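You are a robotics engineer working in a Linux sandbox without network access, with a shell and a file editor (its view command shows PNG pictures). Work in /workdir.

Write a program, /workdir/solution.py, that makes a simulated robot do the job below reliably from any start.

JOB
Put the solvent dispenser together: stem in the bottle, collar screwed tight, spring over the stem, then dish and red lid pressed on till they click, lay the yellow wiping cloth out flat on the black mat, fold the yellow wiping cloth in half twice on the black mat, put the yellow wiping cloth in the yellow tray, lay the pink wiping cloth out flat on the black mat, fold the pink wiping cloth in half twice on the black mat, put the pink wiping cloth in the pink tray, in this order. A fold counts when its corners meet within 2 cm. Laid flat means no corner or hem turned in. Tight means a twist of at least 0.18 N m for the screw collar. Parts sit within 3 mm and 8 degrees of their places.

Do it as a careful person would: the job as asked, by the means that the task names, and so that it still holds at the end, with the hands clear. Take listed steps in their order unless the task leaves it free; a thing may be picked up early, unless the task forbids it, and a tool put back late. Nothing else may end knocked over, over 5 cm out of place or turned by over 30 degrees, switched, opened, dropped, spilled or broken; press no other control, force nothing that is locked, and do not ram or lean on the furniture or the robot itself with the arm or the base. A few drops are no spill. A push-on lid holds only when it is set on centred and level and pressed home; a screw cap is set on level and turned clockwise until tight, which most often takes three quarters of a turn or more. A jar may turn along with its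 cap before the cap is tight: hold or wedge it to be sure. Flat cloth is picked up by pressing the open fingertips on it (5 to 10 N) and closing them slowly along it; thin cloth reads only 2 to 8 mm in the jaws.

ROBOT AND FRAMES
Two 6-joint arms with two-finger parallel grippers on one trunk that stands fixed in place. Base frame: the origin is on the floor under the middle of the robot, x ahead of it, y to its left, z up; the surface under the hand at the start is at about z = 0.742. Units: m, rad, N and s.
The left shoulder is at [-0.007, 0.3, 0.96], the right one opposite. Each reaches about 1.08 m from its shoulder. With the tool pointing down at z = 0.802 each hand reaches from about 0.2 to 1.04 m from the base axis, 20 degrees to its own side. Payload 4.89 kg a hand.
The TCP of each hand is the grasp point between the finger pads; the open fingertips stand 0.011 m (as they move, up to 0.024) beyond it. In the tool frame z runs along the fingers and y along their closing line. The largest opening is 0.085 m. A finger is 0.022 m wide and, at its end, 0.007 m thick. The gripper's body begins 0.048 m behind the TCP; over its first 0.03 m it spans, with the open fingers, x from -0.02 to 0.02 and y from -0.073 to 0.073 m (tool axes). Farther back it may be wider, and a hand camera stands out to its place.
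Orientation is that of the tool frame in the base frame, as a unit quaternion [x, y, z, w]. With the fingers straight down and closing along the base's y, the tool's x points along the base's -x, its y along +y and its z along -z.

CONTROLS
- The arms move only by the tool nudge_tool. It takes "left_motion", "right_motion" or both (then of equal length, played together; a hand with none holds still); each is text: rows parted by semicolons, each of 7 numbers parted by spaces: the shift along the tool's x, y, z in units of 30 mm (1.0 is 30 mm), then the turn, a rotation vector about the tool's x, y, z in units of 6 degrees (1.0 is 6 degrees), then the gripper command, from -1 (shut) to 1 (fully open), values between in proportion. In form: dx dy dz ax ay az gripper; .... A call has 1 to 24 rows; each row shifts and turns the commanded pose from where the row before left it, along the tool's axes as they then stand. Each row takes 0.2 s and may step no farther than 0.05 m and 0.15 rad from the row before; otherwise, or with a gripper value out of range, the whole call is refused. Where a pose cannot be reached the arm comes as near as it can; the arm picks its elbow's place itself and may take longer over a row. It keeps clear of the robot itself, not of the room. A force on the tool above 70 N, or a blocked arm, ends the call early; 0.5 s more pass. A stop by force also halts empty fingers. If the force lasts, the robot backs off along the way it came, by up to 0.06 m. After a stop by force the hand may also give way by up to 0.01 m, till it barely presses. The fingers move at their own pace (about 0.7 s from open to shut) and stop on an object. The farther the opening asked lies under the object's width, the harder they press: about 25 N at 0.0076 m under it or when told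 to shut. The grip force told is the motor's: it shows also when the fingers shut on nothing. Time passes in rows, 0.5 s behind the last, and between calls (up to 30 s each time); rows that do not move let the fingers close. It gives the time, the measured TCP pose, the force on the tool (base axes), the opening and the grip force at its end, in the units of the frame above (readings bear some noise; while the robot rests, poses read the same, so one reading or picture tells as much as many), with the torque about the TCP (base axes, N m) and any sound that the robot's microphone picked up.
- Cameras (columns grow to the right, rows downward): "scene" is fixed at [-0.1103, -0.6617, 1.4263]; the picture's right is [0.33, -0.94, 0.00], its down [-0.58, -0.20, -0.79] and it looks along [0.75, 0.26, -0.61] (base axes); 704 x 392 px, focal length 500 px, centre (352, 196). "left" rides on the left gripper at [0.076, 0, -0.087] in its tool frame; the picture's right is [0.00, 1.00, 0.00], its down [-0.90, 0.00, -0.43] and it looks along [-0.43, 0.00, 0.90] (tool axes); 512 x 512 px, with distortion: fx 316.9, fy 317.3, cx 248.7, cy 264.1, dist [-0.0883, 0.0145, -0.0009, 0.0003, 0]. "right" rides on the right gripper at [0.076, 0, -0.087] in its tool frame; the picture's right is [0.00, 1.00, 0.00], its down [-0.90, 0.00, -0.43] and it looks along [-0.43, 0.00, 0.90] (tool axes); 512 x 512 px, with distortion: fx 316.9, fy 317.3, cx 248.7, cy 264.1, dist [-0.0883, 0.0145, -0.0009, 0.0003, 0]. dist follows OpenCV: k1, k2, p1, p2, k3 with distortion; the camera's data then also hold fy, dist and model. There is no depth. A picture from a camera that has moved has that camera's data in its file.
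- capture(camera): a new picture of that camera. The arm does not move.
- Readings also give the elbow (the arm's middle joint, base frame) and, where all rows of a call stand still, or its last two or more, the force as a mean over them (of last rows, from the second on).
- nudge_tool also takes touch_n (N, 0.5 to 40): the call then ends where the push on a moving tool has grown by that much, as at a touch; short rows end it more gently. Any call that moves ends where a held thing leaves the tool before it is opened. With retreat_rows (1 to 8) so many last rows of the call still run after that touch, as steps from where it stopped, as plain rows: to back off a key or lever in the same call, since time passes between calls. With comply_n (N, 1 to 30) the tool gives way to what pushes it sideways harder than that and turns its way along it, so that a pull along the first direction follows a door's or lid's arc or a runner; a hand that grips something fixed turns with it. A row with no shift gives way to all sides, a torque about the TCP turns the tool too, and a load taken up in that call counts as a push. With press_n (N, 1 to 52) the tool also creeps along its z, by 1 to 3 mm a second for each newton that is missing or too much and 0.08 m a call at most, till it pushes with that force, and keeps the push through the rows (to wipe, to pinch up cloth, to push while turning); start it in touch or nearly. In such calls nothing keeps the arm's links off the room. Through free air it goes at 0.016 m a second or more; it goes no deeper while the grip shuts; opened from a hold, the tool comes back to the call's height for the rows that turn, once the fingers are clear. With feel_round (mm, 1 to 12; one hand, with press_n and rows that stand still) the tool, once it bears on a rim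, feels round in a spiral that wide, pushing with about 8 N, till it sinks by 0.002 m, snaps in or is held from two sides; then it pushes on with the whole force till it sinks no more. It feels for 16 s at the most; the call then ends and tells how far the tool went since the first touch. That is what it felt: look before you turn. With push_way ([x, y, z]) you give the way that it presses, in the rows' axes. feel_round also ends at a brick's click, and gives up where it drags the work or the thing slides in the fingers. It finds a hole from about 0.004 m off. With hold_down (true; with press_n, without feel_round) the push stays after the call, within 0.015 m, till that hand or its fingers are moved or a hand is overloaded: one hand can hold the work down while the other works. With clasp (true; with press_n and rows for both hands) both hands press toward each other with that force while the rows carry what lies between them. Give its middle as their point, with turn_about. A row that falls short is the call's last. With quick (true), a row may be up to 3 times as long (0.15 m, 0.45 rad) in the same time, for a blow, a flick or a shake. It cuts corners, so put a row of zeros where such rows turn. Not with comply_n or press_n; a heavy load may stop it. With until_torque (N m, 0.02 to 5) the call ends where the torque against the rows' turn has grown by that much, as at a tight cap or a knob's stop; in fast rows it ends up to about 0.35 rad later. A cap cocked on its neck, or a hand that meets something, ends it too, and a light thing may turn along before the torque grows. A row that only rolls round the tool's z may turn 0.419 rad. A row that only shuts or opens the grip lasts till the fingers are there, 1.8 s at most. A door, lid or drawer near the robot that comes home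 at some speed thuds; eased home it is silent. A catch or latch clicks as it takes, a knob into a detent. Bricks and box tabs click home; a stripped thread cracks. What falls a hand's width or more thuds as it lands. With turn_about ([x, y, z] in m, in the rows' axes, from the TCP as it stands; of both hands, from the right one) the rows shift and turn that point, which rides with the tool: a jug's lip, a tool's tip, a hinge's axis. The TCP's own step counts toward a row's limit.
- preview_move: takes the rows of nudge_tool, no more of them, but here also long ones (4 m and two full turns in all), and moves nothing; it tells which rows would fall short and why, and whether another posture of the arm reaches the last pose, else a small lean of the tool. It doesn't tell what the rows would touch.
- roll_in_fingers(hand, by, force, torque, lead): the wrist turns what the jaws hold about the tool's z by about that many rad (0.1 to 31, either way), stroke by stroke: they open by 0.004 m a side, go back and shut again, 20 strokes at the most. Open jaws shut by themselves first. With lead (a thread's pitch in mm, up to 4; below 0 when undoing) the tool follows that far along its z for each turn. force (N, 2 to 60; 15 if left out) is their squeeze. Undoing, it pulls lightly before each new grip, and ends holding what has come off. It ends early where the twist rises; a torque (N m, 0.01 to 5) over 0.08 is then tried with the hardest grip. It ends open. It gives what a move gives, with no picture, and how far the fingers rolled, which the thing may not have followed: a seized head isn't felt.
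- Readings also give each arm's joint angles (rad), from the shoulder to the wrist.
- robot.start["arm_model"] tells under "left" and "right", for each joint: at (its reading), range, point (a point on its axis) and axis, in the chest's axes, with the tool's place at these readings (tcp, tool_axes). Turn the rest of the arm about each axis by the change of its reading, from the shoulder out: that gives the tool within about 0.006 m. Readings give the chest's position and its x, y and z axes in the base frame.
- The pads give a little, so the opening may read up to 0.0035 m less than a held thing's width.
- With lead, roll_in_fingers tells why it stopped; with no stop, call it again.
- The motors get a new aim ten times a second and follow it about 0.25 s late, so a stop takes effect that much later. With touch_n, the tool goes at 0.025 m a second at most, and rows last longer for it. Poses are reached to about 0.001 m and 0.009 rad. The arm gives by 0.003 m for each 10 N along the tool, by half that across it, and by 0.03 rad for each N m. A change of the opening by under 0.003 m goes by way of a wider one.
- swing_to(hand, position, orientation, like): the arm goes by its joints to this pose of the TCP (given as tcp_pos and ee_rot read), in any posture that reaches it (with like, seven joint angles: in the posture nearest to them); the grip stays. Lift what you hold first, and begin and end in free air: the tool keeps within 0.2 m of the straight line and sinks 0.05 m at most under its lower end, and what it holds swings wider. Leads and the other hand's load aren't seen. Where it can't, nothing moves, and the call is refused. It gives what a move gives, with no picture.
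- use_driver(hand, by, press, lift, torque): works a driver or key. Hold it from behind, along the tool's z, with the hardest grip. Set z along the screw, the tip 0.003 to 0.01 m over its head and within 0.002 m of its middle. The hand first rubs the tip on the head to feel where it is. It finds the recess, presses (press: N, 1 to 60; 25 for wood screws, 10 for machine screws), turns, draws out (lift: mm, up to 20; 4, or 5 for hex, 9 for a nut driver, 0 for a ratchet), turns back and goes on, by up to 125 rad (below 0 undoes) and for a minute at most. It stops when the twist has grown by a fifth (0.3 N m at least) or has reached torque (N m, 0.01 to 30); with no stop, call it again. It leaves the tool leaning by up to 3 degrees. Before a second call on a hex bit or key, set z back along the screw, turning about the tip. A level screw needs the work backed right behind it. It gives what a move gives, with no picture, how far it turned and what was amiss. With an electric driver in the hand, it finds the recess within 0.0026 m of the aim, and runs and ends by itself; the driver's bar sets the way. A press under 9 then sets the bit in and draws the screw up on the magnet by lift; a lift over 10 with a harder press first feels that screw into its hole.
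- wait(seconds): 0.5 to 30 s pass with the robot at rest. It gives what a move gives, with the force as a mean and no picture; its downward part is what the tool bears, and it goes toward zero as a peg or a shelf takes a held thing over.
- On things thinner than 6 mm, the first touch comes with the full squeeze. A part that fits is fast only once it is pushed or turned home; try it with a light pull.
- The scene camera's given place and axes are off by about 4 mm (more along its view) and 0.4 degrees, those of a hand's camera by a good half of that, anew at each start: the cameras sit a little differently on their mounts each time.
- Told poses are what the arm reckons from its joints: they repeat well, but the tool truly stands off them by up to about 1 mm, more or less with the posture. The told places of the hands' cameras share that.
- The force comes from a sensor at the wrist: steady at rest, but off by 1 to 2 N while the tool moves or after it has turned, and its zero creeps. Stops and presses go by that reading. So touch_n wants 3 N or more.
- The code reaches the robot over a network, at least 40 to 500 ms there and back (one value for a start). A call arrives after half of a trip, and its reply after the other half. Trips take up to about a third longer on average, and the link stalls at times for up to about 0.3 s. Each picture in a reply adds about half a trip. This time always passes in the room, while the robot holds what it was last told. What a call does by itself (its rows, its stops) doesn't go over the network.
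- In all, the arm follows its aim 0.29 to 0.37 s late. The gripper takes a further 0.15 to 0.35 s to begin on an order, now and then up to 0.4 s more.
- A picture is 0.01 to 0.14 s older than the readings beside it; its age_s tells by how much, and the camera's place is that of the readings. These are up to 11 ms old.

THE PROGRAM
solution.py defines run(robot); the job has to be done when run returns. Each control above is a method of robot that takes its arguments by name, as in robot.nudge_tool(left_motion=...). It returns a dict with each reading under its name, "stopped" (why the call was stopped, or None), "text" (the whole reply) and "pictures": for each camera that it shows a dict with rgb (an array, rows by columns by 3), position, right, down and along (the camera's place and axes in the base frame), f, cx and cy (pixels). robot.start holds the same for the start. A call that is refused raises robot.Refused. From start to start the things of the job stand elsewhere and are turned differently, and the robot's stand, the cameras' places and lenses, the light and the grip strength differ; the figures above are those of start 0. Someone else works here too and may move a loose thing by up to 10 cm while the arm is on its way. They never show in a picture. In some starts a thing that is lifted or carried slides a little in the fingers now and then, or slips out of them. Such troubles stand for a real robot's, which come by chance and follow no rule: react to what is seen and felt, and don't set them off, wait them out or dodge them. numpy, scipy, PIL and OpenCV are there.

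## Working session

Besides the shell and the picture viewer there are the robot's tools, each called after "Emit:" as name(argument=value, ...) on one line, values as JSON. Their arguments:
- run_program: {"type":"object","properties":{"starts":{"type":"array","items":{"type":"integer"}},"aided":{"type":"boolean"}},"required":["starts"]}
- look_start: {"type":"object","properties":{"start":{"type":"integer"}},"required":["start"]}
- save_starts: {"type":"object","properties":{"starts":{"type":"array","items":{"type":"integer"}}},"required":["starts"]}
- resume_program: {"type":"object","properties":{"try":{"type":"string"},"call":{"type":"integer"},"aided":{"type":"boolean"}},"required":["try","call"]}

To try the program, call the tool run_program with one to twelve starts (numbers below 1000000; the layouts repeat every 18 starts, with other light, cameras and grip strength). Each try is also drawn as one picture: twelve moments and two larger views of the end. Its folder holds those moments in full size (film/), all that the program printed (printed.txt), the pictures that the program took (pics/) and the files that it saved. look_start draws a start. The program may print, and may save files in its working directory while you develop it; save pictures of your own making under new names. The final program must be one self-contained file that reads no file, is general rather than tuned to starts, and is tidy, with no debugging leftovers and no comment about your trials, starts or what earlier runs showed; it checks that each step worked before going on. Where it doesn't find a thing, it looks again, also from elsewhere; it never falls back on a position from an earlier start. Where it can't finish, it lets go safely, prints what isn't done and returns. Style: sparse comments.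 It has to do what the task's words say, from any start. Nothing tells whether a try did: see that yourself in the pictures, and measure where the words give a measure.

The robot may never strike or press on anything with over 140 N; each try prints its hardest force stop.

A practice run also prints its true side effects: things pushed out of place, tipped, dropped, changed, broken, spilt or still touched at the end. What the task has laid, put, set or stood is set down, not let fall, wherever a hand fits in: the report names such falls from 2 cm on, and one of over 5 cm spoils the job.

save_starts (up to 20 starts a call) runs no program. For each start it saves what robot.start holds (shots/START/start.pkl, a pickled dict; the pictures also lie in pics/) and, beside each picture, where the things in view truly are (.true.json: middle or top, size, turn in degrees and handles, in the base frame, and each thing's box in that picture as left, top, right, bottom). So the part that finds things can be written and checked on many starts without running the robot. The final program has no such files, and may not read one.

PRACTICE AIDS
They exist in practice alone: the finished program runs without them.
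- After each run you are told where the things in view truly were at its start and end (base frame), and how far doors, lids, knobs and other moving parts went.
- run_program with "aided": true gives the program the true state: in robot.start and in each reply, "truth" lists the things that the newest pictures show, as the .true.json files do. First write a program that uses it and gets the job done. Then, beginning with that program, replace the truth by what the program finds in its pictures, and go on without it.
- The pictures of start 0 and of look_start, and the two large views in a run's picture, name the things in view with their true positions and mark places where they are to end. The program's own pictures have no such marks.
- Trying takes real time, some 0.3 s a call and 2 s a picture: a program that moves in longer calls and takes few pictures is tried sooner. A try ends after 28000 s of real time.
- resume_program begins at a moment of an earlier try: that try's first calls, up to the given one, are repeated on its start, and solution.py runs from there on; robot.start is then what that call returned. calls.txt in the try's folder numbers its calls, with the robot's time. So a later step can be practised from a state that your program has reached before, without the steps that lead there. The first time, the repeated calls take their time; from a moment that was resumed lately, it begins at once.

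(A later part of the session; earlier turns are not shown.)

```bash
cd /workdir && cat src/csee.py src/cdbg.py src/dbg.py
```

```text
CLOTH_SIDE = 0.278
TRAY_SIDE = 0.19
TRAY_Z = 0.744
RIM_Z = 0.77


class Outline:
    """The outline of a cloth that lies on the table, counter-clockwise in steps of a millimetre."""

    def __init__(self, plan, contour):
        self.plan = plan
        self.mask = cv2.drawContours(np.zeros(plan.seen.shape, np.uint8), [contour], 0, 1, -1)
        self.area = cv2.contourArea(contour) * plan.cell ** 2
        self.whole = not (cv2.dilate(self.mask, np.ones((5, 5))) & ~plan.seen).any()
        pts = plan.world(ndimage.gaussian_filter1d(contour[:, 0].astype(float), 1.5, axis=0, mode="wrap"))
        s = np.r_[0, np.cumsum(np.linalg.norm(np.diff(pts, axis=0), axis=1))]
        pts = np.stack([np.interp(np.arange(0, s[-1], 0.001), s, pts[:, k]) for k in range(3)], -1)
        self.points = pts if np.cross(pts, np.roll(pts, -1, 0))[:, 2].sum() > 0 else pts[::-1]
        self.middle = plan.P[self.mask > 0].mean(0)
        self.depth = cv2.distanceTransform(self.mask, cv2.DIST_L2, 5) * plan.cell

    def bend(self, arm):
        a, b = self.points - np.roll(self.points, arm, 0), np.roll(self.points, -arm, 0) - self.points
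        return np.arctan2(np.cross(a, b)[:, 2], (a * b).sum(1))

    def inset(self, p):
        """How far inside the outline a point lies."""
        j, i = np.clip(np.round(self.plan.pixel(p)).astype(int), 0, len(self.depth) - 1)
        return float(self.depth[i, j])

    def outset(self, p):
        """How far outside the outline a point lies."""
        return float(np.linalg.norm((self.points - p)[:, :2], axis=1).min())

    def box(self):
        """The four corners of the smallest rectangle round the outline: near left, near right, far right, far left."""
        pts = np.array([at(p, MAT_Z) for p in cv2.boxPoints(cv2.minAreaRect(self.points[:, :2].astype(np.float32)))])
        return pts[np.argsort([(bearing(p - pts.mean(0)) - math.pi / 2) % (2 * math.pi) for p in pts])]

    def quad(self):
        """The outline's four outermost points, in the same order."""
        nl, nr, _, fl = self.box()
        left, ahead = unit(nl - nr), unit(fl - nl)
        return self.points[[np.argmax(self.points @ (i * left + j * ahead)) for i, j in ((1, -1), (-1, -1), (-1, 1), (1, 1))]]

    def tips(self):
        """Where the hems, drawn on straight, meet at the four corners."""
        out = []
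        for corner in self.quad():
            i = np.argmin(np.linalg.norm(self.points - corner, axis=1))
            runs = [np.take(self.points, i + k * np.arange(35, 100), 0, mode="wrap") for k in (-1, 1)]
            (p, a), (q, b) = [(run.mean(0), np.linalg.svd(run - run.mean(0), full_matrices=False)[2][0]) for run in runs]
            out.append(p + a * np.cross(q - p, b)[2] / (np.cross(a, b)[2] + 1e-9))
        return out

    def misfit(self, width, depth):
        """How far the outline is from a rectangle of that size."""
        quad, box = self.quad(), self.box()
        size = vec(width, depth, width, depth)
        short = size - np.linalg.norm(quad - np.roll(quad, -1, 0), axis=1)
        long = np.linalg.norm(box - np.roll(box, -1, 0), axis=1) - size
        dent = max(cv2.pointPolygonTest(quad[:, :2].astype(np.float32), (p[0], p[1]), True) for p in self.points[::3])
        log("misfit short", np.round(short * 1000), "long", np.round(long[:2] * 1000), "dent", round(dent * 1000), "area", self.area / width / depth, self.whole)  #D
        return max(short.max(), long.max() - 0.002, dent, (width * depth - self.area) / width)

    def fold_misfit(self, width, depth):
        """The same for a folded cloth, of which only the far corners have to be whole."""
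        nl, nr, fr, fl = self.box()
        long = max(norm(nl - nr) - width, 1.2 * (norm(nl - fl) - depth))
        log("fold misfit", np.round(1000 * vec(norm(nl - nr) - width, norm(nl - fl) - depth, self.outset(fl), self.outset(fr))), "area", self.area / width / depth)  #D
        return max(long, self.outset(fl) - 0.002, (self.outset(fr) - 0.002) * (width > depth), (width * depth - self.area) / width * 0.7)

    def corners(self):
        """(index, point, way into the cloth, angle) for each corner of the outline."""
        wide = self.bend(35)
        both = wide + self.bend(10)
        out = []
        for i in np.flatnonzero((both == ndimage.maximum_filter1d(both, 31, mode="wrap")) & (wide > 0.7)):
            p = self.points[i]
            a, b = (unit(self.points[(i + k) % len(self.points)] - p) for k in (-45, 45))
            out.append((i, p, unit(a + b), math.acos(np.clip(a @ b, -1, 1))))
        return out

    def hems(self):
        """(misfit, left corner, right corner) for the stretches on the near side that may be a whole hem."""
        out = []
        for i, p, _, a in self.corners():
            for j, q, _, b in self.corners():
                if 0.2 < norm(p - q) < 0.31 and 1.05 < bearing(p - q) < 2.65:
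                    between = np.roll(self.points, -i, 0)[:(j - i) % len(self.points)]
                    bow = np.abs(np.cross(between - p, unit(q - p))[:, 2]).max()
                    skew = abs(a - math.pi / 2) + abs(b - math.pi / 2)
                    out.append((abs(norm(p - q) - CLOTH_SIDE) / 0.02 + bow / 0.02 + skew / 0.4, p, q))
        return sorted(out, key=lambda hem: hem[0])


class Tray:
    """Where a tray stands."""

    def __init__(self, box):
        self.middle = at(box.mean(0), TRAY_Z)
        self.skew = wrap(4 * bearing(box[1] - box[0])) / 4

    def beyond(self, P):
        """How far points lie outside the rim."""
        return np.abs((P - self.middle) @ turn(UP * self.skew))[..., :2].max(-1) - TRAY_SIDE / 2

    def rim(self):
        """The rim as a row of upright cylinders."""
        return [(self.middle + (heading(a) + heading(a + math.pi / 2) * k) * TRAY_SIDE / 2, 0.005, RIM_Z)
                for a in self.skew + np.arange(4) * math.pi / 2 for k in np.linspace(-1, 1, 12)]


def patches(view, colour, plan, allowed=True):
    mask = ((plan.of(getattr(view.shades, colour)) > 0.5) & plan.seen & allowed).astype(np.uint8)
    mask = cv2.morphologyEx(mask, cv2.MORPH_OPEN, np.ones((3, 3)))
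    contours = cv2.findContours(mask, cv2.RETR_EXTERNAL, cv2.CHAIN_APPROX_NONE)[0]
    return sorted((c for c in contours if cv2.contourArea(c) * plan.cell ** 2 > 0.003), key=cv2.contourArea, reverse=True)


def find_cloth(view, colour, near, tray):
    plan = Plan(view, near, 0.3, MAT_Z + 0.003, 0.001)
    rim = view.pos + (plan.P - view.pos) * (view.pos[2] - RIM_Z) / (view.pos[2] - plan.z)
    found = patches(view, colour, plan, np.minimum(tray.beyond(plan.P), tray.beyond(rim)) > 0.008)
    return Outline(plan, found[0]) if found else None


def find_tray(view, colour, near):
    plan = Plan(view, near, 0.34, RIM_Z, 0.0015)
    for c in patches(view, colour, plan):
        rect = cv2.minAreaRect(c)
        if all(-0.01 < side * plan.cell - TRAY_SIDE < 0.025 for side in rect[1]) and cv2.contourArea(c) > 0.93 * np.prod(rect[1]):
            return Tray(plan.world(cv2.boxPoints(rect)))
    return None


def hanging_mask(view, colour, anchor):
    """The pixels of a cloth that hangs at anchor, and about where its lowest point is."""
    mask = cv2.morphologyEx((getattr(view.shades, colour) > 0.35).astype(np.uint8), cv2.MORPH_OPEN, np.ones((2, 2)))
    count, labels, stats, _ = cv2.connectedComponentsWithStats(mask)
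    facing = unit(at(anchor - view.pos, 0))
    for label in 1 + np.argsort(-stats[1:, 4])[:4]:
        if stats[label, 4] > 300:
            rays = view.rays(np.argwhere(labels == label)[:, ::-1])
            P = view.pos + rays * (((anchor - view.pos) @ facing) / np.maximum(rays @ facing, 1e-3))[:, None]
            if P[:, 2].max() > view.pos[2] + 0.01 and norm((np.median(P, 0) - anchor)[:2]) < 0.12:
                return labels == label, P[P[:, 2] < P[:, 2].min() + 0.003].mean(0)
    return None, None


class Hull:
    """The room that a hanging cloth can fill, from its outlines at several turns round an upright axis."""

    def __init__(self, axis, sights, low):
        g = np.arange(-0.12, 0.12, 0.003)
        self.heights = low + np.arange(-0.03, 0.11, 0.003)
        self.grid = np.stack(np.meshgrid(g, g, [0.0]), -1).reshape(-1, 3)
        self.outside = 0
        for view, mask, yaw in sights:
            away = 1 + cv2.distanceTransform((~mask).astype(np.uint8), cv2.DIST_L2, 3)
            P = at(axis, 0) + self.grid @ turn(UP * yaw).T + self.heights[:, None, None] * UP
            pixels = view.sample(away, P)
            metres = np.where(pixels < 0.9, 1, (pixels - 1) * np.linalg.norm(P - view.pos, axis=-1) / view.K[0, 0])
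            self.outside = np.maximum(self.outside, metres)
        filled = self.outside.min(1) < 0.004
        self.low = self.heights[np.argmax(filled)] + 0.002 if filled.any() else None

    def ends(self, z):
        """The two ends of the level cut at z, from the axis and at yaw 0."""
        outside = self.outside[np.argmin(np.abs(self.heights - z))]
        pts = self.grid[outside < outside.min() + 0.003]
        middle = pts.mean(0)
        way = np.linalg.svd(pts - middle, full_matrices=False)[2][0]
        along = (pts - middle) @ way
        return pts[along < along.min() + 0.004].mean(0), pts[along > along.max() - 0.004].mean(0)


def ctruth(rig, colour):
    return truth(rig.shot, colour + " wiping cloth")


def draw(rig, colour, o, tag, marks=()):
    t = ctruth(rig, colour)
    keep(rig, tag)
    if t: log("  T", tag, t["own_corners"], t["lies_open"], t["top_z"], {k: v for k, v in t.items() if k not in ("name", "centre", "corners", "top_z", "own_corners", "lies_open", "box")} or "")
    if o is None: return
    pl = o.plan
    im = pl.of(pl.view.rgb).copy()
    px = lambda p: tuple(int(round(x)) for x in pl.pixel(p))
    for i, p, into, ang in o.corners():
        cv2.circle(im, px(p), 5, (0, 255, 255), 1); cv2.putText(im, "%d" % math.degrees(ang), px(p), 0, 0.5, (255, 255, 255), 1)
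    for k, c in enumerate(t["own_corners"] if t else []):
        cv2.circle(im, px(c), 4, ((255, 0, 0), (0, 0, 255))[k % 2], -1)
    for m in marks: cv2.circle(im, px(m), 6, (0, 255, 0), 2)
    cv2.putText(im, "%.2f a%.2f" % (t["lies_open"] if t else -1, o.area / CLOTH_SIDE ** 2), (5, len(im) - 10), 0, 1, (255, 255, 255), 2)
    save(tag, im)


def scene(rig, colour, tag):
    r = rig.robot.capture(camera="scene")
    t = truth(r, colour + " wiping cloth")
    if t: log("  S", tag, t["own_corners"], t["lies_open"], t["top_z"])
    save(tag, r["pictures"]["scene"]["rgb"])


def flip(rig, colour, v, tag, uv=None):
    t = ctruth(rig, colour)
    im = v.rgb.copy()
    for k, c in enumerate(t["own_corners"] if t else []):
        q = tuple(int(x) for x in v.project(c)); cv2.circle(im, q, 4, ((255, 0, 0), (0, 0, 255))[k % 2], -1)
    if uv is not None: cv2.circle(im, (int(uv[0]), int(uv[1])), 7, (0, 255, 255), 1)
    if t: log("  H", tag, t["own_corners"])
    save(tag, im[::-1, ::-1])


def corners_now(c, tag):
    t = truth(c.rig.now, c.colour + " wiping cloth")
    if not t: return log("  ?", tag)
    C = np.array(t["own_corners"])
    k = np.argmin(C[:, 2])
    D = C[:, None] - C
    log("  %-8s" % tag, np.round(1000 * (np.delete(C, k, 0) - C[k])).astype(int).tolist(), "spread %.0f/%.0f" % (1000 * np.linalg.norm(D[..., :2], axis=-1).max(), 1000 * np.linalg.norm(D, axis=-1).max()), "K", np.round(C[k], 3).tolist(), "top", t["top_z"], "open", t["lies_open"], "gap", c.rig.gap("right"))


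def peek_tray(c, tag):
    v = c.look(c.tray.middle, 0.95)
    keep(c.rig, tag)
    save(tag, Plan(v, c.tray.middle, 0.11, 0.755, 0.0007).of(v.rgb))


def peek(c, corner, tag):
    rig = c.rig
    skew = c.tray.skew if tag == "tray" else 0.0
    for name, yaw in (("top", skew), ("side", skew - math.pi / 2)):
        try:
            rig.move("right", rig.leaning("right", at(corner + heading(yaw) * 0.04 - vec(0.01, 0.01, 0), 0.83), down(yaw)) + (GAP_MAX,))
        except Trouble:
            continue
        rig.look("right")
        keep(rig, tag + name)
    t = ctruth(rig, c.colour)
    if t:
        C = np.array(t["own_corners"])
        C = C[np.argsort(C[:, 2])]
        D = C[:, None] - C
        log("  PACKET", tag, np.round(1000 * (C[1:] - C[0])).astype(int).tolist(), "spread %.0f/%.0f" % (1000 * np.linalg.norm(D[..., :2], axis=-1).max(), 1000 * np.linalg.norm(D, axis=-1).max()), "top", t["top_z"], "open", t["lies_open"], rig.now["time_s"])
    c.rise(["right"], 0.12)


def log(*a):
    with open("log.txt", "a") as f:
        print(*[np.round(x, 4).tolist() if isinstance(x, (np.ndarray, float)) else x for x in a], file=f)


def show(rig, tag="", hand="right"):
    n = rig.now
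    extra = {k: v for k, v in n.items() if not k.startswith(("left_", "right_", "chest", "right joints", "left joints", "stopped", "stops so", "hardest")) and k not in ("text", "time_s", "pictures", "truth", "arm_model")}
    log(tag, hand[0], "t", n["time_s"], "p", n[hand + "_tcp_pos"], "F", n[hand + "_ft_force"], "gap", n[hand + "_finger_gap"], (n["stopped"] or "")[:90], extra or "")


def truth(reply, name):
    for t in reply.get("truth", []):
        if t["name"] == name:
            return t


def variant(robot, n):
    return int(round(robot.start["pictures"]["scene"]["position"][0] * 1e4)) % n


_saved = [0]
def save(tag, im):
    _saved[0] += 1
    cv2.imwrite("v%02d_%s.png" % (_saved[0], tag), im[:, :, ::-1] if im.ndim == 3 else im)


import json
def shot(g, cam, tag):
    r = g.robot.capture(camera=cam)
    d = r["pictures"][cam]
    _saved[0] += 1
    name = "s%02d_%s" % (_saved[0], tag)
    cv2.imwrite(name + ".png", d["rgb"][:, :, ::-1])
    meta = {k: (v.tolist() if isinstance(v, np.ndarray) else v) for k, v in d.items() if k != "rgb"}
    meta["truth"] = r.get("truth", [])
    if cam in HANDS:
        meta["tcp"], meta["tool"] = [x.tolist() for x in g.pose(cam)]
        meta["gap"] = g.gap(cam)
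    json.dump(meta, open(name + ".json", "w"), default=str)
    return View(d), r


def tell(rig, tag, h="right"):
    n = rig.now
    log(tag, n["time_s"], n[h + "_tcp_pos"], "yaw %.2f" % angles(rig.pose(h)[1])[0], "F", n[h + "_ft_force"], "Tz", n[h + "_torque"][2], "gap", n[h + "_finger_gap"], ("STOP" + n["stopped"].split(":")[1][:28] if n["stopped"] and ":" in n["stopped"] else n["stopped"] or ""), [l[:120] for l in n["text"].split("\n") if not l.startswith(("left", "right", "time", "chest", "stopped"))] or "")


def things(rig, *names):
    r = rig.robot.capture(camera="scene")
    log("   ", [(t["name"].split()[-1], t.get("centre"), t.get("yaw"), t.get("tilt")) for t in r.get("truth", []) if any(k in t["name"] for k in names)])


def keep(g, tag):
    cam, d = next(iter(g.shot["pictures"].items()))
    _saved[0] += 1
    name = "s%02d_%s" % (_saved[0], tag)
    cv2.imwrite(name + ".png", d["rgb"][:, :, ::-1])
    meta = {k: (v.tolist() if isinstance(v, np.ndarray) else v) for k, v in d.items() if k != "rgb"}
    meta["truth"] = g.shot.get("truth", [])
    meta["tcp"], meta["tool"] = [x.tolist() for x in g.pose(cam)]
    meta["position"] = (np.array(d["position"]) - g.pose(cam)[1] @ g.bias[cam]).tolist()
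    meta["gap"] = g.gap(cam)
    json.dump(meta, open(name + ".json", "w"), default=str)


_plain = Rig.call
def _traced(self, name, **args):
    n = _plain(self, name, **args)
    with open("trace.txt", "a") as f:
        for h in HANDS:
            if h + "_motion" in args or args.get("hand") == h:
                opts = {k: v for k, v in args.items() if "motion" not in k and k not in ("hand", "push_way")}
                print(n["time_s"], h[0], "n%d" % (args.get(h + "_motion", "").count(";") + 1), n[h + "_tcp_pos"], np.round(angles(self.pose(h)[1]), 2).tolist(), "F", n[h + "_ft_force"], "Tz", n[h + "_torque"][2], "gap", n[h + "_finger_gap"], n[h + "_grip_force"], opts or "",
                      (n["stopped"] or "").split(":")[-1][:45], [l[:200] for l in n["text"].split("\n") if not l.startswith(("left_", "right_", "right joints", "left joints", "time", "chest", "stopped"))] or "", file=f)
    return n
Rig.call = _traced


def inhand(rig, name):
    p, R = rig.pose("right")
    for t in rig.shot.get("truth", []):
        if name in t["name"] and "centre" in t:
            log("inhand", name, (np.array(t["centre"]) - p) @ R, t.get("tilt"))
```

```bash
cd /workdir && cat src/see.py
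```

```text
def ramp(x, lo, hi):
    return np.clip((x - lo) / (hi - lo), 0, 1)


class Shades:
    """How much each pixel of a picture looks like each material, from 0 to 1."""

    def __init__(self, rgb):
        f = cv2.GaussianBlur(rgb.astype(np.float32), (0, 0), 0.7)
        r, g, b = f[..., 0] + 4, f[..., 1] + 4, f[..., 2] + 4
        light = (r + g + b) / 3
        green = (g - np.maximum(r, b)) / light
        upper = np.s_[:290]
        table = (green[upper] > 0.09) & (light[upper] > 70)
        level = np.percentile(light[upper][table], 70) if table.mean() > 0.03 else 2.6 * np.median(light[upper])
        self.light = light / level
        spread = (f.max(-1) - f.min(-1)) / (f.max(-1) + 15)
        plain = ramp(spread, 0.3, 0.2) * ramp((g - (r + b) / 2) / light, 0.15, 0.07)
        self.table = ramp(green, 0.04, 0.1)
        self.metal = plain * ramp(self.light, 0.45, 0.65)
        self.black = plain * ramp(self.light, 0.6, 0.48)
        self.white = plain * ramp(self.light, 0.8, 1.0)
        self.grey = plain * ramp(self.light, 0.9, 0.75) * ramp(self.light, 0.25, 0.35)
        self.deep = -np.log(self.light).astype(np.float32)
        self.warm = (r - g) / level
        self.red = ramp((r - np.maximum(g, b)) / r, 0.42, 0.6) * ramp(self.light, 0.2, 0.35)
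        self.bronze = ramp((g - b) / r, 0.1, 0.3) * ramp(g / r, 0.84, 0.74) * ramp(g / r, 0.35, 0.45)
        self.yellow = ramp((np.minimum(r, g) - b) / r, 0.15, 0.45) * ramp(g / r, 1.15, 1.03)
        self.pink = ramp((r - g) / r, 0.08, 0.22) * ramp((b - g) / r, 0.0, 0.06)


class Plan:
    """A square of a level plane as a map: x runs up, y to the left."""

    def __init__(self, view, centre, half, z, cell):
        n = int(2 * half / cell) + 1
        self.view, self.cell, self.z = view, cell, z
        self.corner = vec(centre[0] + half, centre[1] + half)
        self.P = self.world(np.stack(np.meshgrid(np.arange(n), np.arange(n)), -1))
        self.uv = view.project(self.P).astype(np.float32)
        self.seen = self.of(view.free) > 0.99

    def of(self, image):
        return cv2.remap(image, self.uv[..., 0], self.uv[..., 1], cv2.INTER_LINEAR)

    def world(self, ji):
        ji = np.asarray(ji, float)
        x, y = self.corner[0] - ji[..., 1] * self.cell, self.corner[1] - ji[..., 0] * self.cell
        return np.stack([x, y, np.full(x.shape, self.z)], -1)

    def pixel(self, p):
        p = np.asarray(p, float)
        return np.stack([self.corner[1] - p[..., 1], self.corner[0] - p[..., 0]], -1) / self.cell

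    def ring(self, image, inner, outer):
        """The mean of a map over a ring round each of its points."""
        n = int(outer / self.cell) + 1
        d = np.hypot(*np.ogrid[-n:n + 1, -n:n + 1]) * self.cell
        k = np.clip((outer - d) / self.cell + 0.5, 0, 1)
        if inner:
            k *= np.clip((d - inner) / self.cell + 0.5, 0, 1)
        return cv2.filter2D(image.astype(np.float32), -1, k / k.sum(), borderType=cv2.BORDER_CONSTANT)

    def behind(self, towers):
        """Where upright cylinders (centre, radius, top) hide the plane."""
        mask = np.zeros(self.seen.shape, np.uint8)
        eye = self.view.pos
        for centre, radius, top in towers:
            for z in np.linspace(TABLE_Z, top, 14):
                k = (eye[2] - self.z) / (eye[2] - z)
                j, i = self.pixel(eye + k * (at(centre, z) - eye))
                cv2.circle(mask, (round(j), round(i)), round(k * radius / self.cell), 1, -1)
        return mask > 0

    def best(self, score):
        i, j = np.unravel_index(np.argmax(score), score.shape)
        return self.P[i, j].copy(), float(score[i, j])


def edge_fit(view, centre, edges, span=0.004):
    """Shifts a centre till circles round it lie on edges: (image, radius, top z, height of the wall, cap)."""
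    a = np.arange(60) * math.pi / 30
    out = np.stack([np.cos(a), np.sin(a), 0 * a], -1)
    far = out @ (centre - view.pos) > 0
    for reach in (span, span / 6):
        g = np.linspace(-reach, reach, 17)
        tries = at(centre, 0) + np.stack(np.meshgrid(g, g, [0]), -1).reshape(-1, 1, 3)
        score = 0
        for image, radius, top, wall, cap in edges:
            P = tries + np.where(far, top, top - wall)[:, None] * UP
            step = view.sample(image, P + out * (radius - 0.001)) - view.sample(image, P + out * (radius + 0.001))
            score = score + np.clip(step / cap, -1, 1).mean(1)
        weight = np.exp((score - score.max()) / 0.01)
        centre = at(weight @ tries[:, 0] / weight.sum(), centre[2])
    return centre, float(score.max())


PARTS = {"collar": (0.0195, 0.018), "spring": (0.009, 0.017), "dish": (0.021, 0.019), "lid": (0.0235, 0.016)}
NECK_Z = 0.832
POST_Z = 0.825
STEM_SHAPE = ((-0.057, -0.028, 0.006), (-0.028, -0.026, 0.015), (-0.026, -0.005, 0.0105), (-0.005, 0.005, 0.007),
              (0.005, 0.057, 0.003))
STEM_SLOPE = math.radians(8)


def find_mat(view):
    plan = Plan(view, view.pos + vec(0.2, 0, 0), 0.45, MAT_Z, 0.002)
    s = view.shades
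    dark = ((plan.of(s.light + s.table + s.yellow + s.pink) < 0.62) & plan.seen).astype(np.uint8)
    dark = cv2.morphologyEx(dark, cv2.MORPH_OPEN, np.ones((5, 5)))
    for c in sorted(cv2.findContours(dark, cv2.RETR_LIST, cv2.CHAIN_APPROX_NONE)[0], key=cv2.contourArea)[::-1][:5]:
        filled = cv2.drawContours(np.zeros_like(dark), [c], 0, 1, -1)
        filled = cv2.morphologyEx(filled, cv2.MORPH_OPEN, np.ones((41, 41)))
        if filled.any():
            middle, size, _ = cv2.minAreaRect(cv2.findNonZero(filled))
            if all(abs(side * plan.cell - MAT_SIDE) < 0.03 for side in size):
                return plan.world(middle)
    return None


def find_wall(view, mat):
    """Where the table ends behind the mat, if the picture shows it."""
    plan = Plan(view, mat + vec(0.4, 0, 0), 0.2, TABLE_Z, 0.002)
    seen = plan.seen.sum(1)
    table = (plan.of(view.shades.table) * plan.seen).sum(1) > 0.4 * np.maximum(seen, 40)
    last = np.argmax(table)
    return plan.P[last, 0, 0] if last > 5 and seen[last - 5] > 40 else None


def find_bottle(view, near, half):
    plan = Plan(view, near, half, NECK_Z - 0.004, 0.001)
    s = view.shades
    white = plan.of(s.white) * plan.seen
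    deep = plan.of(np.clip(s.deep, -0.3, 0.9))
    score = plan.ring(white, 0.0115, 0.02) * np.clip(plan.ring(deep, 0, 0.007) - plan.ring(deep, 0.0115, 0.015), 0, 0.6) / 0.6
    return plan.best(score)


def find_white(view, near, half):
    """Roughly where the bottle stands, whatever is on it."""
    plan = Plan(view, near, half + 0.04, 0.8, 0.002)
    white = plan.of(view.shades.metal) * plan.seen
    filled = np.maximum(white, 0.7 * plan.of(1 - view.shades.table) * plan.seen)
    return plan.best(plan.ring(white, 0.02, 0.028) + plan.ring(filled, 0, 0.02) - 1.5 * plan.ring(white, 0.04, 0.05))


def top_edges(view, fitted):
    """The circles by which the bottle is measured when these parts are on it."""
    s = view.shades
    if "lid" in fitted:
        return [(s.warm, 0.0235, 0.879, 0.016, 0.5)]
    if "dish" in fitted:
        return [(1 - s.table, 0.021, 0.8755, 0, 0.8), (s.metal, 0.021, 0.8755, 0, 1.4)]
    if "collar" in fitted:
        return [(-s.light, 0.0195, 0.838, 0.018, 0.35)]
    if "stem" in fitted:
        return [(1 - s.table, 0.028, 0.813, 0.07, 0.8)]
    return [(-s.light, 0.011, NECK_Z, 0, 0.3)]


def find_post(view, near, half):
    plan = Plan(view, near, half, POST_Z, 0.001)
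    s = view.shades
    deep = plan.of(np.clip(s.deep, 0, 2))
    hole = np.clip(plan.ring(deep, 0, 0.009) - plan.ring(deep, 0.012, 0.0145), 0, 0.6) / 0.6
    free = np.clip(2 * plan.ring(plan.of(s.table), 0.017, 0.021), 0, 1)
    return plan.best(plan.ring(plan.of(s.grey) * plan.seen, 0.0115, 0.0145) * hole * free)


def find_part(view, name, near, half, towers, floor=MAT_Z - 0.001):
    """The likeliest place of a round part, and how well it fits."""
    radius, height = PARTS[name]
    s = view.shades
    plan = Plan(view, near, half + 0.03, floor + height * (0.55 if name in ("spring", "lid") else 0.95), 0.001)
    seen = plan.seen & ~plan.behind(towers)
    image = plan.of({"collar": s.black, "spring": s.bronze, "dish": s.metal, "lid": s.red}[name])
    inside = plan.ring(image * seen, 0.008 if name == "collar" else radius * 0.5 * (name == "spring"), radius - 0.001)
    outside = plan.ring(image * plan.seen, radius + 0.005, radius + 0.010)
    score = inside - outside
    if name == "collar":
        deep = plan.of(np.clip(s.deep, 0.7, 3))
        hole = plan.ring(deep, 0, 0.005) - plan.ring(deep, 0.008, 0.016)
        score = ramp(inside, 0.6, 0.95) * np.maximum(np.tanh((hole - 0.1) / 0.4), ramp(score, 0.5, 0.9))
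    if name == "spring":
        score = 1.4 * inside - 2 * outside - 2 * plan.ring(plan.of(s.yellow), 0.015, 0.022)
    if name == "dish":
        score = inside * (1 - 1.5 * outside)
    return plan.best(score * (np.abs(plan.P - near)[..., :2].max(-1) <= half))


def refine_part(view, name, centre, floor):
    radius, height = PARTS[name]
    s, top = view.shades, floor + height
    edges = {"collar": [(s.deep, 0.0065, top, 0, 0.7), (1 - s.table, radius, top, height, 1)],
             "spring": [(s.warm, radius, top, height, 0.3)],
             "dish": [(s.metal, radius, top, 0, 1)],
             "lid": [(s.warm, radius, top, height, 0.6)]}[name]
    return edge_fit(view, centre, edges, 0.006)


def stem_marks():
    """Points (along, across) inside the stem's outline and beside it, with their weights."""
    inside, outside = [], []
    for a, b, r in STEM_SHAPE:
        for s in np.arange(a + 0.001, b, 0.002):
            inside += [(s, k * (r - 0.0015)) for k in (-1, 0, 1)]
            outside += [(s, k * (r + 0.003)) for k in (-1, 1)]
    outside += [(e, k * 0.002) for e in (-0.060, -0.061, -0.062, 0.060, 0.061, 0.062) for k in (-1, 1)]
    return np.array(inside + outside), np.r_[[1 / len(inside)] * len(inside), [-1.2 / len(outside)] * len(outside)]


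def find_stem(view, near, half, towers):
    """The middle of the lying stem, the bearing of its tip, and how well it fits."""
    plan = Plan(view, near, half + 0.06, 0.752, 0.002)
    shade = view.shades.metal * (0.6 + 0.4 * view.shades.white)
    image = plan.of(cv2.GaussianBlur(shade, (0, 0), 0.7)) * (plan.seen & ~plan.behind(towers))
    marks, weights = stem_marks()
    found = []
    for a in np.radians(np.arange(0, 360, 5)):
        offset = marks[:, :1] * heading(a) + marks[:, 1:] * heading(a + math.pi / 2)
        k = np.zeros((71, 71), np.float32)
        np.add.at(k, tuple(np.round(35 - offset[:, :2] / plan.cell).astype(int).T), weights)
        score = cv2.filter2D(image, -1, k, borderType=cv2.BORDER_CONSTANT)
        found.append(plan.best(score * (np.abs(plan.P - near)[..., :2].max(-1) <= half)) + (a,))
    centre, _, a = max(found, key=lambda f: f[1])
    for reach, sweep in ((0.004, 0.07), (0.0012, 0.02)):
        g = np.linspace(-reach, reach, 9)
        tries = at(centre, 0.752) + np.stack(np.meshgrid(g, g, [0]), -1).reshape(-1, 1, 3)
        found = []
        for b in a + np.linspace(-sweep, sweep, 7):
            axis = heading(b) * math.cos(STEM_SLOPE) - UP * math.sin(STEM_SLOPE)
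            score = view.sample(shade, tries + marks[:, :1] * axis + marks[:, 1:] * heading(b + math.pi / 2)) @ weights
            found.append((tries[np.argmax(score), 0], b, float(score.max())))
        centre, a, best = max(found, key=lambda f: f[2])
    return centre, wrap(a), best
```

```bash
cd /workdir && ls runs | tail -15; grep -n "press\|turn \|FAILED\|sink\|feel" runs/032_start1015/log.txt | cut -c1-170 | head -70; echo; grep -n "press\|turn " runs/032_start1009/log.txt | cut -c1-150 | head -20
```

```text
031_start625
031_start630
031_start648
032_start1009
032_start1010
032_start1011
032_start1012
032_start1013
032_start1014
032_start1015
032_start1016
032_start1017
032_start1018
032_start1019
032_start1020
15:sink 0.0226 90.0 [0.791, -0.3855, 0.8723] yaw 0.01 F [0.3, 0.1, 0.1] Tz -0.02 gap 0.0389 STOP the force on the tool chang 
16:feel 0.0212 91.5 [0.7903, -0.3854, 0.8709] yaw 0.01 F [-1.5, 0.6, 7.1] Tz -0.01 gap 0.0389  
17:sink 0.0208 94.0 [0.7905, -0.3853, 0.8705] yaw 0.01 F [0.3, 0.0, -0.1] Tz -0.01 gap 0.0389 STOP the force on the tool chang 
18:feel 0.0197 95.6 [0.7907, -0.3852, 0.8694] yaw -0.00 F [-2.2, -0.2, 8.8] Tz -0.01 gap 0.0389  
19:sink -0.0002 99.0 [0.7904, -0.3852, 0.8495] yaw 0.01 F [0.4, 0.1, -0.7] Tz 0.01 gap 0.0389 STOP the force on the tool chang 
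20:press 108.2 [0.7913, -0.3856, 0.8505] yaw 2.70 F [-0.5, -0.3, 8.0] Tz 0.03 gap 0.0389  
21:turn 0.01 110.3 [0.7912, -0.3852, 0.85] yaw 1.34 F [0.4, 0.4, 5.9] Tz 0.02 gap 0.0389  
22:turn 0.04 112.7 [0.7912, -0.3858, 0.8495] yaw -0.01 F [2.0, 0.1, 4.8] Tz 0.03 gap 0.0389  
23:turn 0.05 114.9 [0.7927, -0.3854, 0.8489] yaw -1.36 F [5.1, 1.6, 6.6] Tz 0.01 gap 0.0389  
24:turn 0.08 117.2 [0.7935, -0.3866, 0.848] yaw -2.71 F [4.5, -1.6, 7.4] Tz 0.02 gap 0.0389  
25:press 129.4 [0.7936, -0.3867, 0.8499] yaw 2.70 F [-1.0, -0.2, 7.6] Tz 0.03 gap 0.038  
26:turn 0.01 131.5 [0.7941, -0.3864, 0.8492] yaw 1.35 F [0.2, 0.6, 6.0] Tz 0.02 gap 0.038  
27:turn 0.04 133.8 [0.7946, -0.3868, 0.8482] yaw 0.00 F [1.3, -0.5, 6.8] Tz 0.04 gap 0.038  
28:turn 0.04 135.9 [0.7938, -0.3872, 0.8473] yaw -1.35 F [1.3, -0.9, 5.3] Tz 0.02 gap 0.038  
29:turn 0.06 138.1 [0.7936, -0.3868, 0.8467] yaw -2.70 F [-1.5, 0.5, 6.9] Tz 0.03 gap 0.038  
30:press 150.2 [0.7939, -0.3867, 0.8496] yaw 2.69 F [-0.5, 0.8, 9.3] Tz 0.0 gap 0.0389  
31:turn 0.02 152.4 [0.7936, -0.3872, 0.8491] yaw 1.34 F [-0.4, -0.5, 6.2] Tz 0.02 gap 0.0383  
32:turn 0.04 154.5 [0.7935, -0.3871, 0.8483] yaw -0.01 F [-1.5, -0.6, 6.7] Tz 0.03 gap 0.0383  
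33:turn 0.09 156.7 [0.7941, -0.3866, 0.8466] yaw -1.36 F [1.0, 0.9, 6.0] Tz 0.08 gap 0.0376  
34:turn 0.15 158.8 [0.795, -0.3866, 0.8461] yaw -2.70 F [1.1, -0.2, 7.8] Tz 0.14 gap 0.0376  
35:press 170.9 [0.7956, -0.3866, 0.8496] yaw 2.70 F [-2.5, 0.1, 14.8] Tz 0.01 gap 0.0389  
36:turn 0.13 172.5 [0.7957, -0.3867, 0.847] yaw 2.11 F [-0.2, -0.1, 13.6] Tz 0.14 gap 0.0376  
37:turn 0.15 174.1 [0.7959, -0.3868, 0.8447] yaw 1.51 F [-1.1, -1.1, 14.5] Tz 0.15 gap 0.0376  
38:turn 0.16 175.7 [0.7963, -0.3864, 0.839] yaw 0.91 F [-0.8, -0.3, 13.5] Tz 0.16 gap 0.0376  
39:press 185.6 [0.7966, -0.3869, 0.8468] yaw 2.69 F [-2.0, -0.6, 17.6] Tz 0.0 gap 0.0389  
40:turn 0.16 187.2 [0.7977, -0.3867, 0.8413] yaw 2.10 F [0.5, -0.4, 16.6] Tz 0.16 gap 0.0376  
41:turn 0.41 188.7 [0.797, -0.3868, 0.838] yaw 1.51 F [-3.5, -1.8, 24.0] Tz 0.4 gap 0.0376  
42:press 199.5 [0.7978, -0.3868, 0.8423] yaw -1.00 F [-2.0, -0.6, 11.4] Tz -0.05 gap 0.0383  
43:turn 0.51 201.1 [0.7981, -0.3874, 0.838] yaw -1.59 F [-1.0, 0.0, 23.6] Tz 0.5 gap 0.0376  
44:press 212.0 [0.7991, -0.3872, 0.8458] yaw 2.70 F [-0.9, 1.4, 17.5] Tz -0.07 gap 0.0383  
45:turn 0.24 213.6 [0.7996, -0.3881, 0.8389] yaw 2.11 F [-0.3, -0.4, 18.0] Tz 0.23 gap 0.038  
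46:FAILED the collar could not be screwed tight 214.7

20:press 94.6 [0.7907, -0.3351, 0.8497] yaw 2.70 F [1.2, -1.1, 7.4] Tz -0.07 gap 0.0381  
21:turn 0.02 96.7 [0.7906, -0.3354, 0.8491] yaw 1.35 F [2.0, 0.2, 6.3] Tz -0.02 gap 0.0381  
22:turn 0.04 98.7 [0.7906, -0.3355, 0.8485] yaw 0.00 F [1.1, 0.1, 6.9] Tz 0.03 gap 0.0381  
23:turn 0.05 100.7 [0.7907, -0.3355, 0.8477] yaw -1.35 F [-2.7, 0.9, 6.5] Tz 0.07 gap 0.0381  
24:turn 0.04 102.8 [0.7903, -0.3353, 0.8471] yaw -2.70 F [-2.8, 1.0, 8.0] Tz 0.09 gap 0.0381  
25:press 113.8 [0.7905, -0.3349, 0.8497] yaw 2.70 F [-0.2, -2.2, 7.5] Tz -0.05 gap 0.0387  
26:turn 0.02 115.8 [0.7907, -0.3348, 0.8492] yaw 1.35 F [2.0, -1.1, 5.9] Tz 0.0 gap 0.0387  
27:turn -0.02 118.2 [0.791, -0.3352, 0.8486] yaw 0.00 F [-0.4, -0.7, 8.3] Tz -0.01 gap 0.0387  
28:turn 0.04 120.2 [0.7904, -0.3355, 0.848] yaw -1.35 F [-0.5, 0.7, 7.4] Tz 0.07 gap 0.0387  
29:turn 0.04 122.2 [0.7907, -0.3352, 0.8471] yaw -2.70 F [-3.8, 1.7, 7.3] Tz 0.1 gap 0.0387  
30:press 133.7 [0.7903, -0.335, 0.8499] yaw 2.70 F [0.5, -1.2, 7.4] Tz -0.06 gap 0.0387  
31:turn 0.03 135.7 [0.7908, -0.3349, 0.8493] yaw 1.35 F [1.3, -0.4, 7.0] Tz -0.01 gap 0.0387  
32:turn 0.17 137.7 [0.7908, -0.3347, 0.8486] yaw 0.00 F [0.0, 0.3, 8.3] Tz 0.16 gap 0.0387  
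33:turn 0.22 139.2 [0.7917, -0.3351, 0.8473] yaw -0.59 F [-1.5, -0.5, 14.2] Tz 0.23 gap 0.0387  
34:turn 0.26 140.6 [0.7914, -0.3356, 0.8447] yaw -1.20 F [-1.8, -0.6, 15.6] Tz 0.28 gap 0.0387  
```

```bash
cd /workdir && awk 'NR>=75 && NR<=135' runs/032_start1015/calls.txt | cut -c1-150
```

```text
75 145.2 s nudge_tool
76 146.3 s nudge_tool
77 148.7 s nudge_tool
78 150.2 s nudge_tool
79 152.4 s nudge_tool
80 154.5 s nudge_tool
81 156.7 s nudge_tool
82 158.8 s nudge_tool
83 160.0 s nudge_tool
84 162.1 s nudge_tool
85 166.1 s nudge_tool
86 167.2 s nudge_tool
87 169.4 s nudge_tool
88 170.9 s nudge_tool
89 172.5 s nudge_tool
90 174.1 s nudge_tool
91 175.7 s nudge_tool
92 176.8 s nudge_tool
93 178.6 s nudge_tool
94 180.7 s nudge_tool
95 181.9 s nudge_tool
96 184.1 s nudge_tool
97 185.6 s nudge_tool
98 187.2 s nudge_tool
99 188.7 s nudge_tool
100 189.9 s nudge_tool
101 191.8 s nudge_tool
102 194.4 s nudge_tool
103 195.5 s nudge_tool
104 197.9 s nudge_tool
105 199.5 s nudge_tool
106 201.1 s nudge_tool
107 202.3 s nudge_tool
108 204.2 s nudge_tool
109 207.6 s nudge_tool
110 208.7 s nudge_tool
111 210.5 s nudge_tool
112 212.0 s nudge_tool
113 213.6 s nudge_tool
114 214.7 s nudge_tool
115 215.9 s nudge_tool
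116 218.8 s nudge_tool
117 220.4 s nudge_tool
118 225.1 s nudge_tool
```

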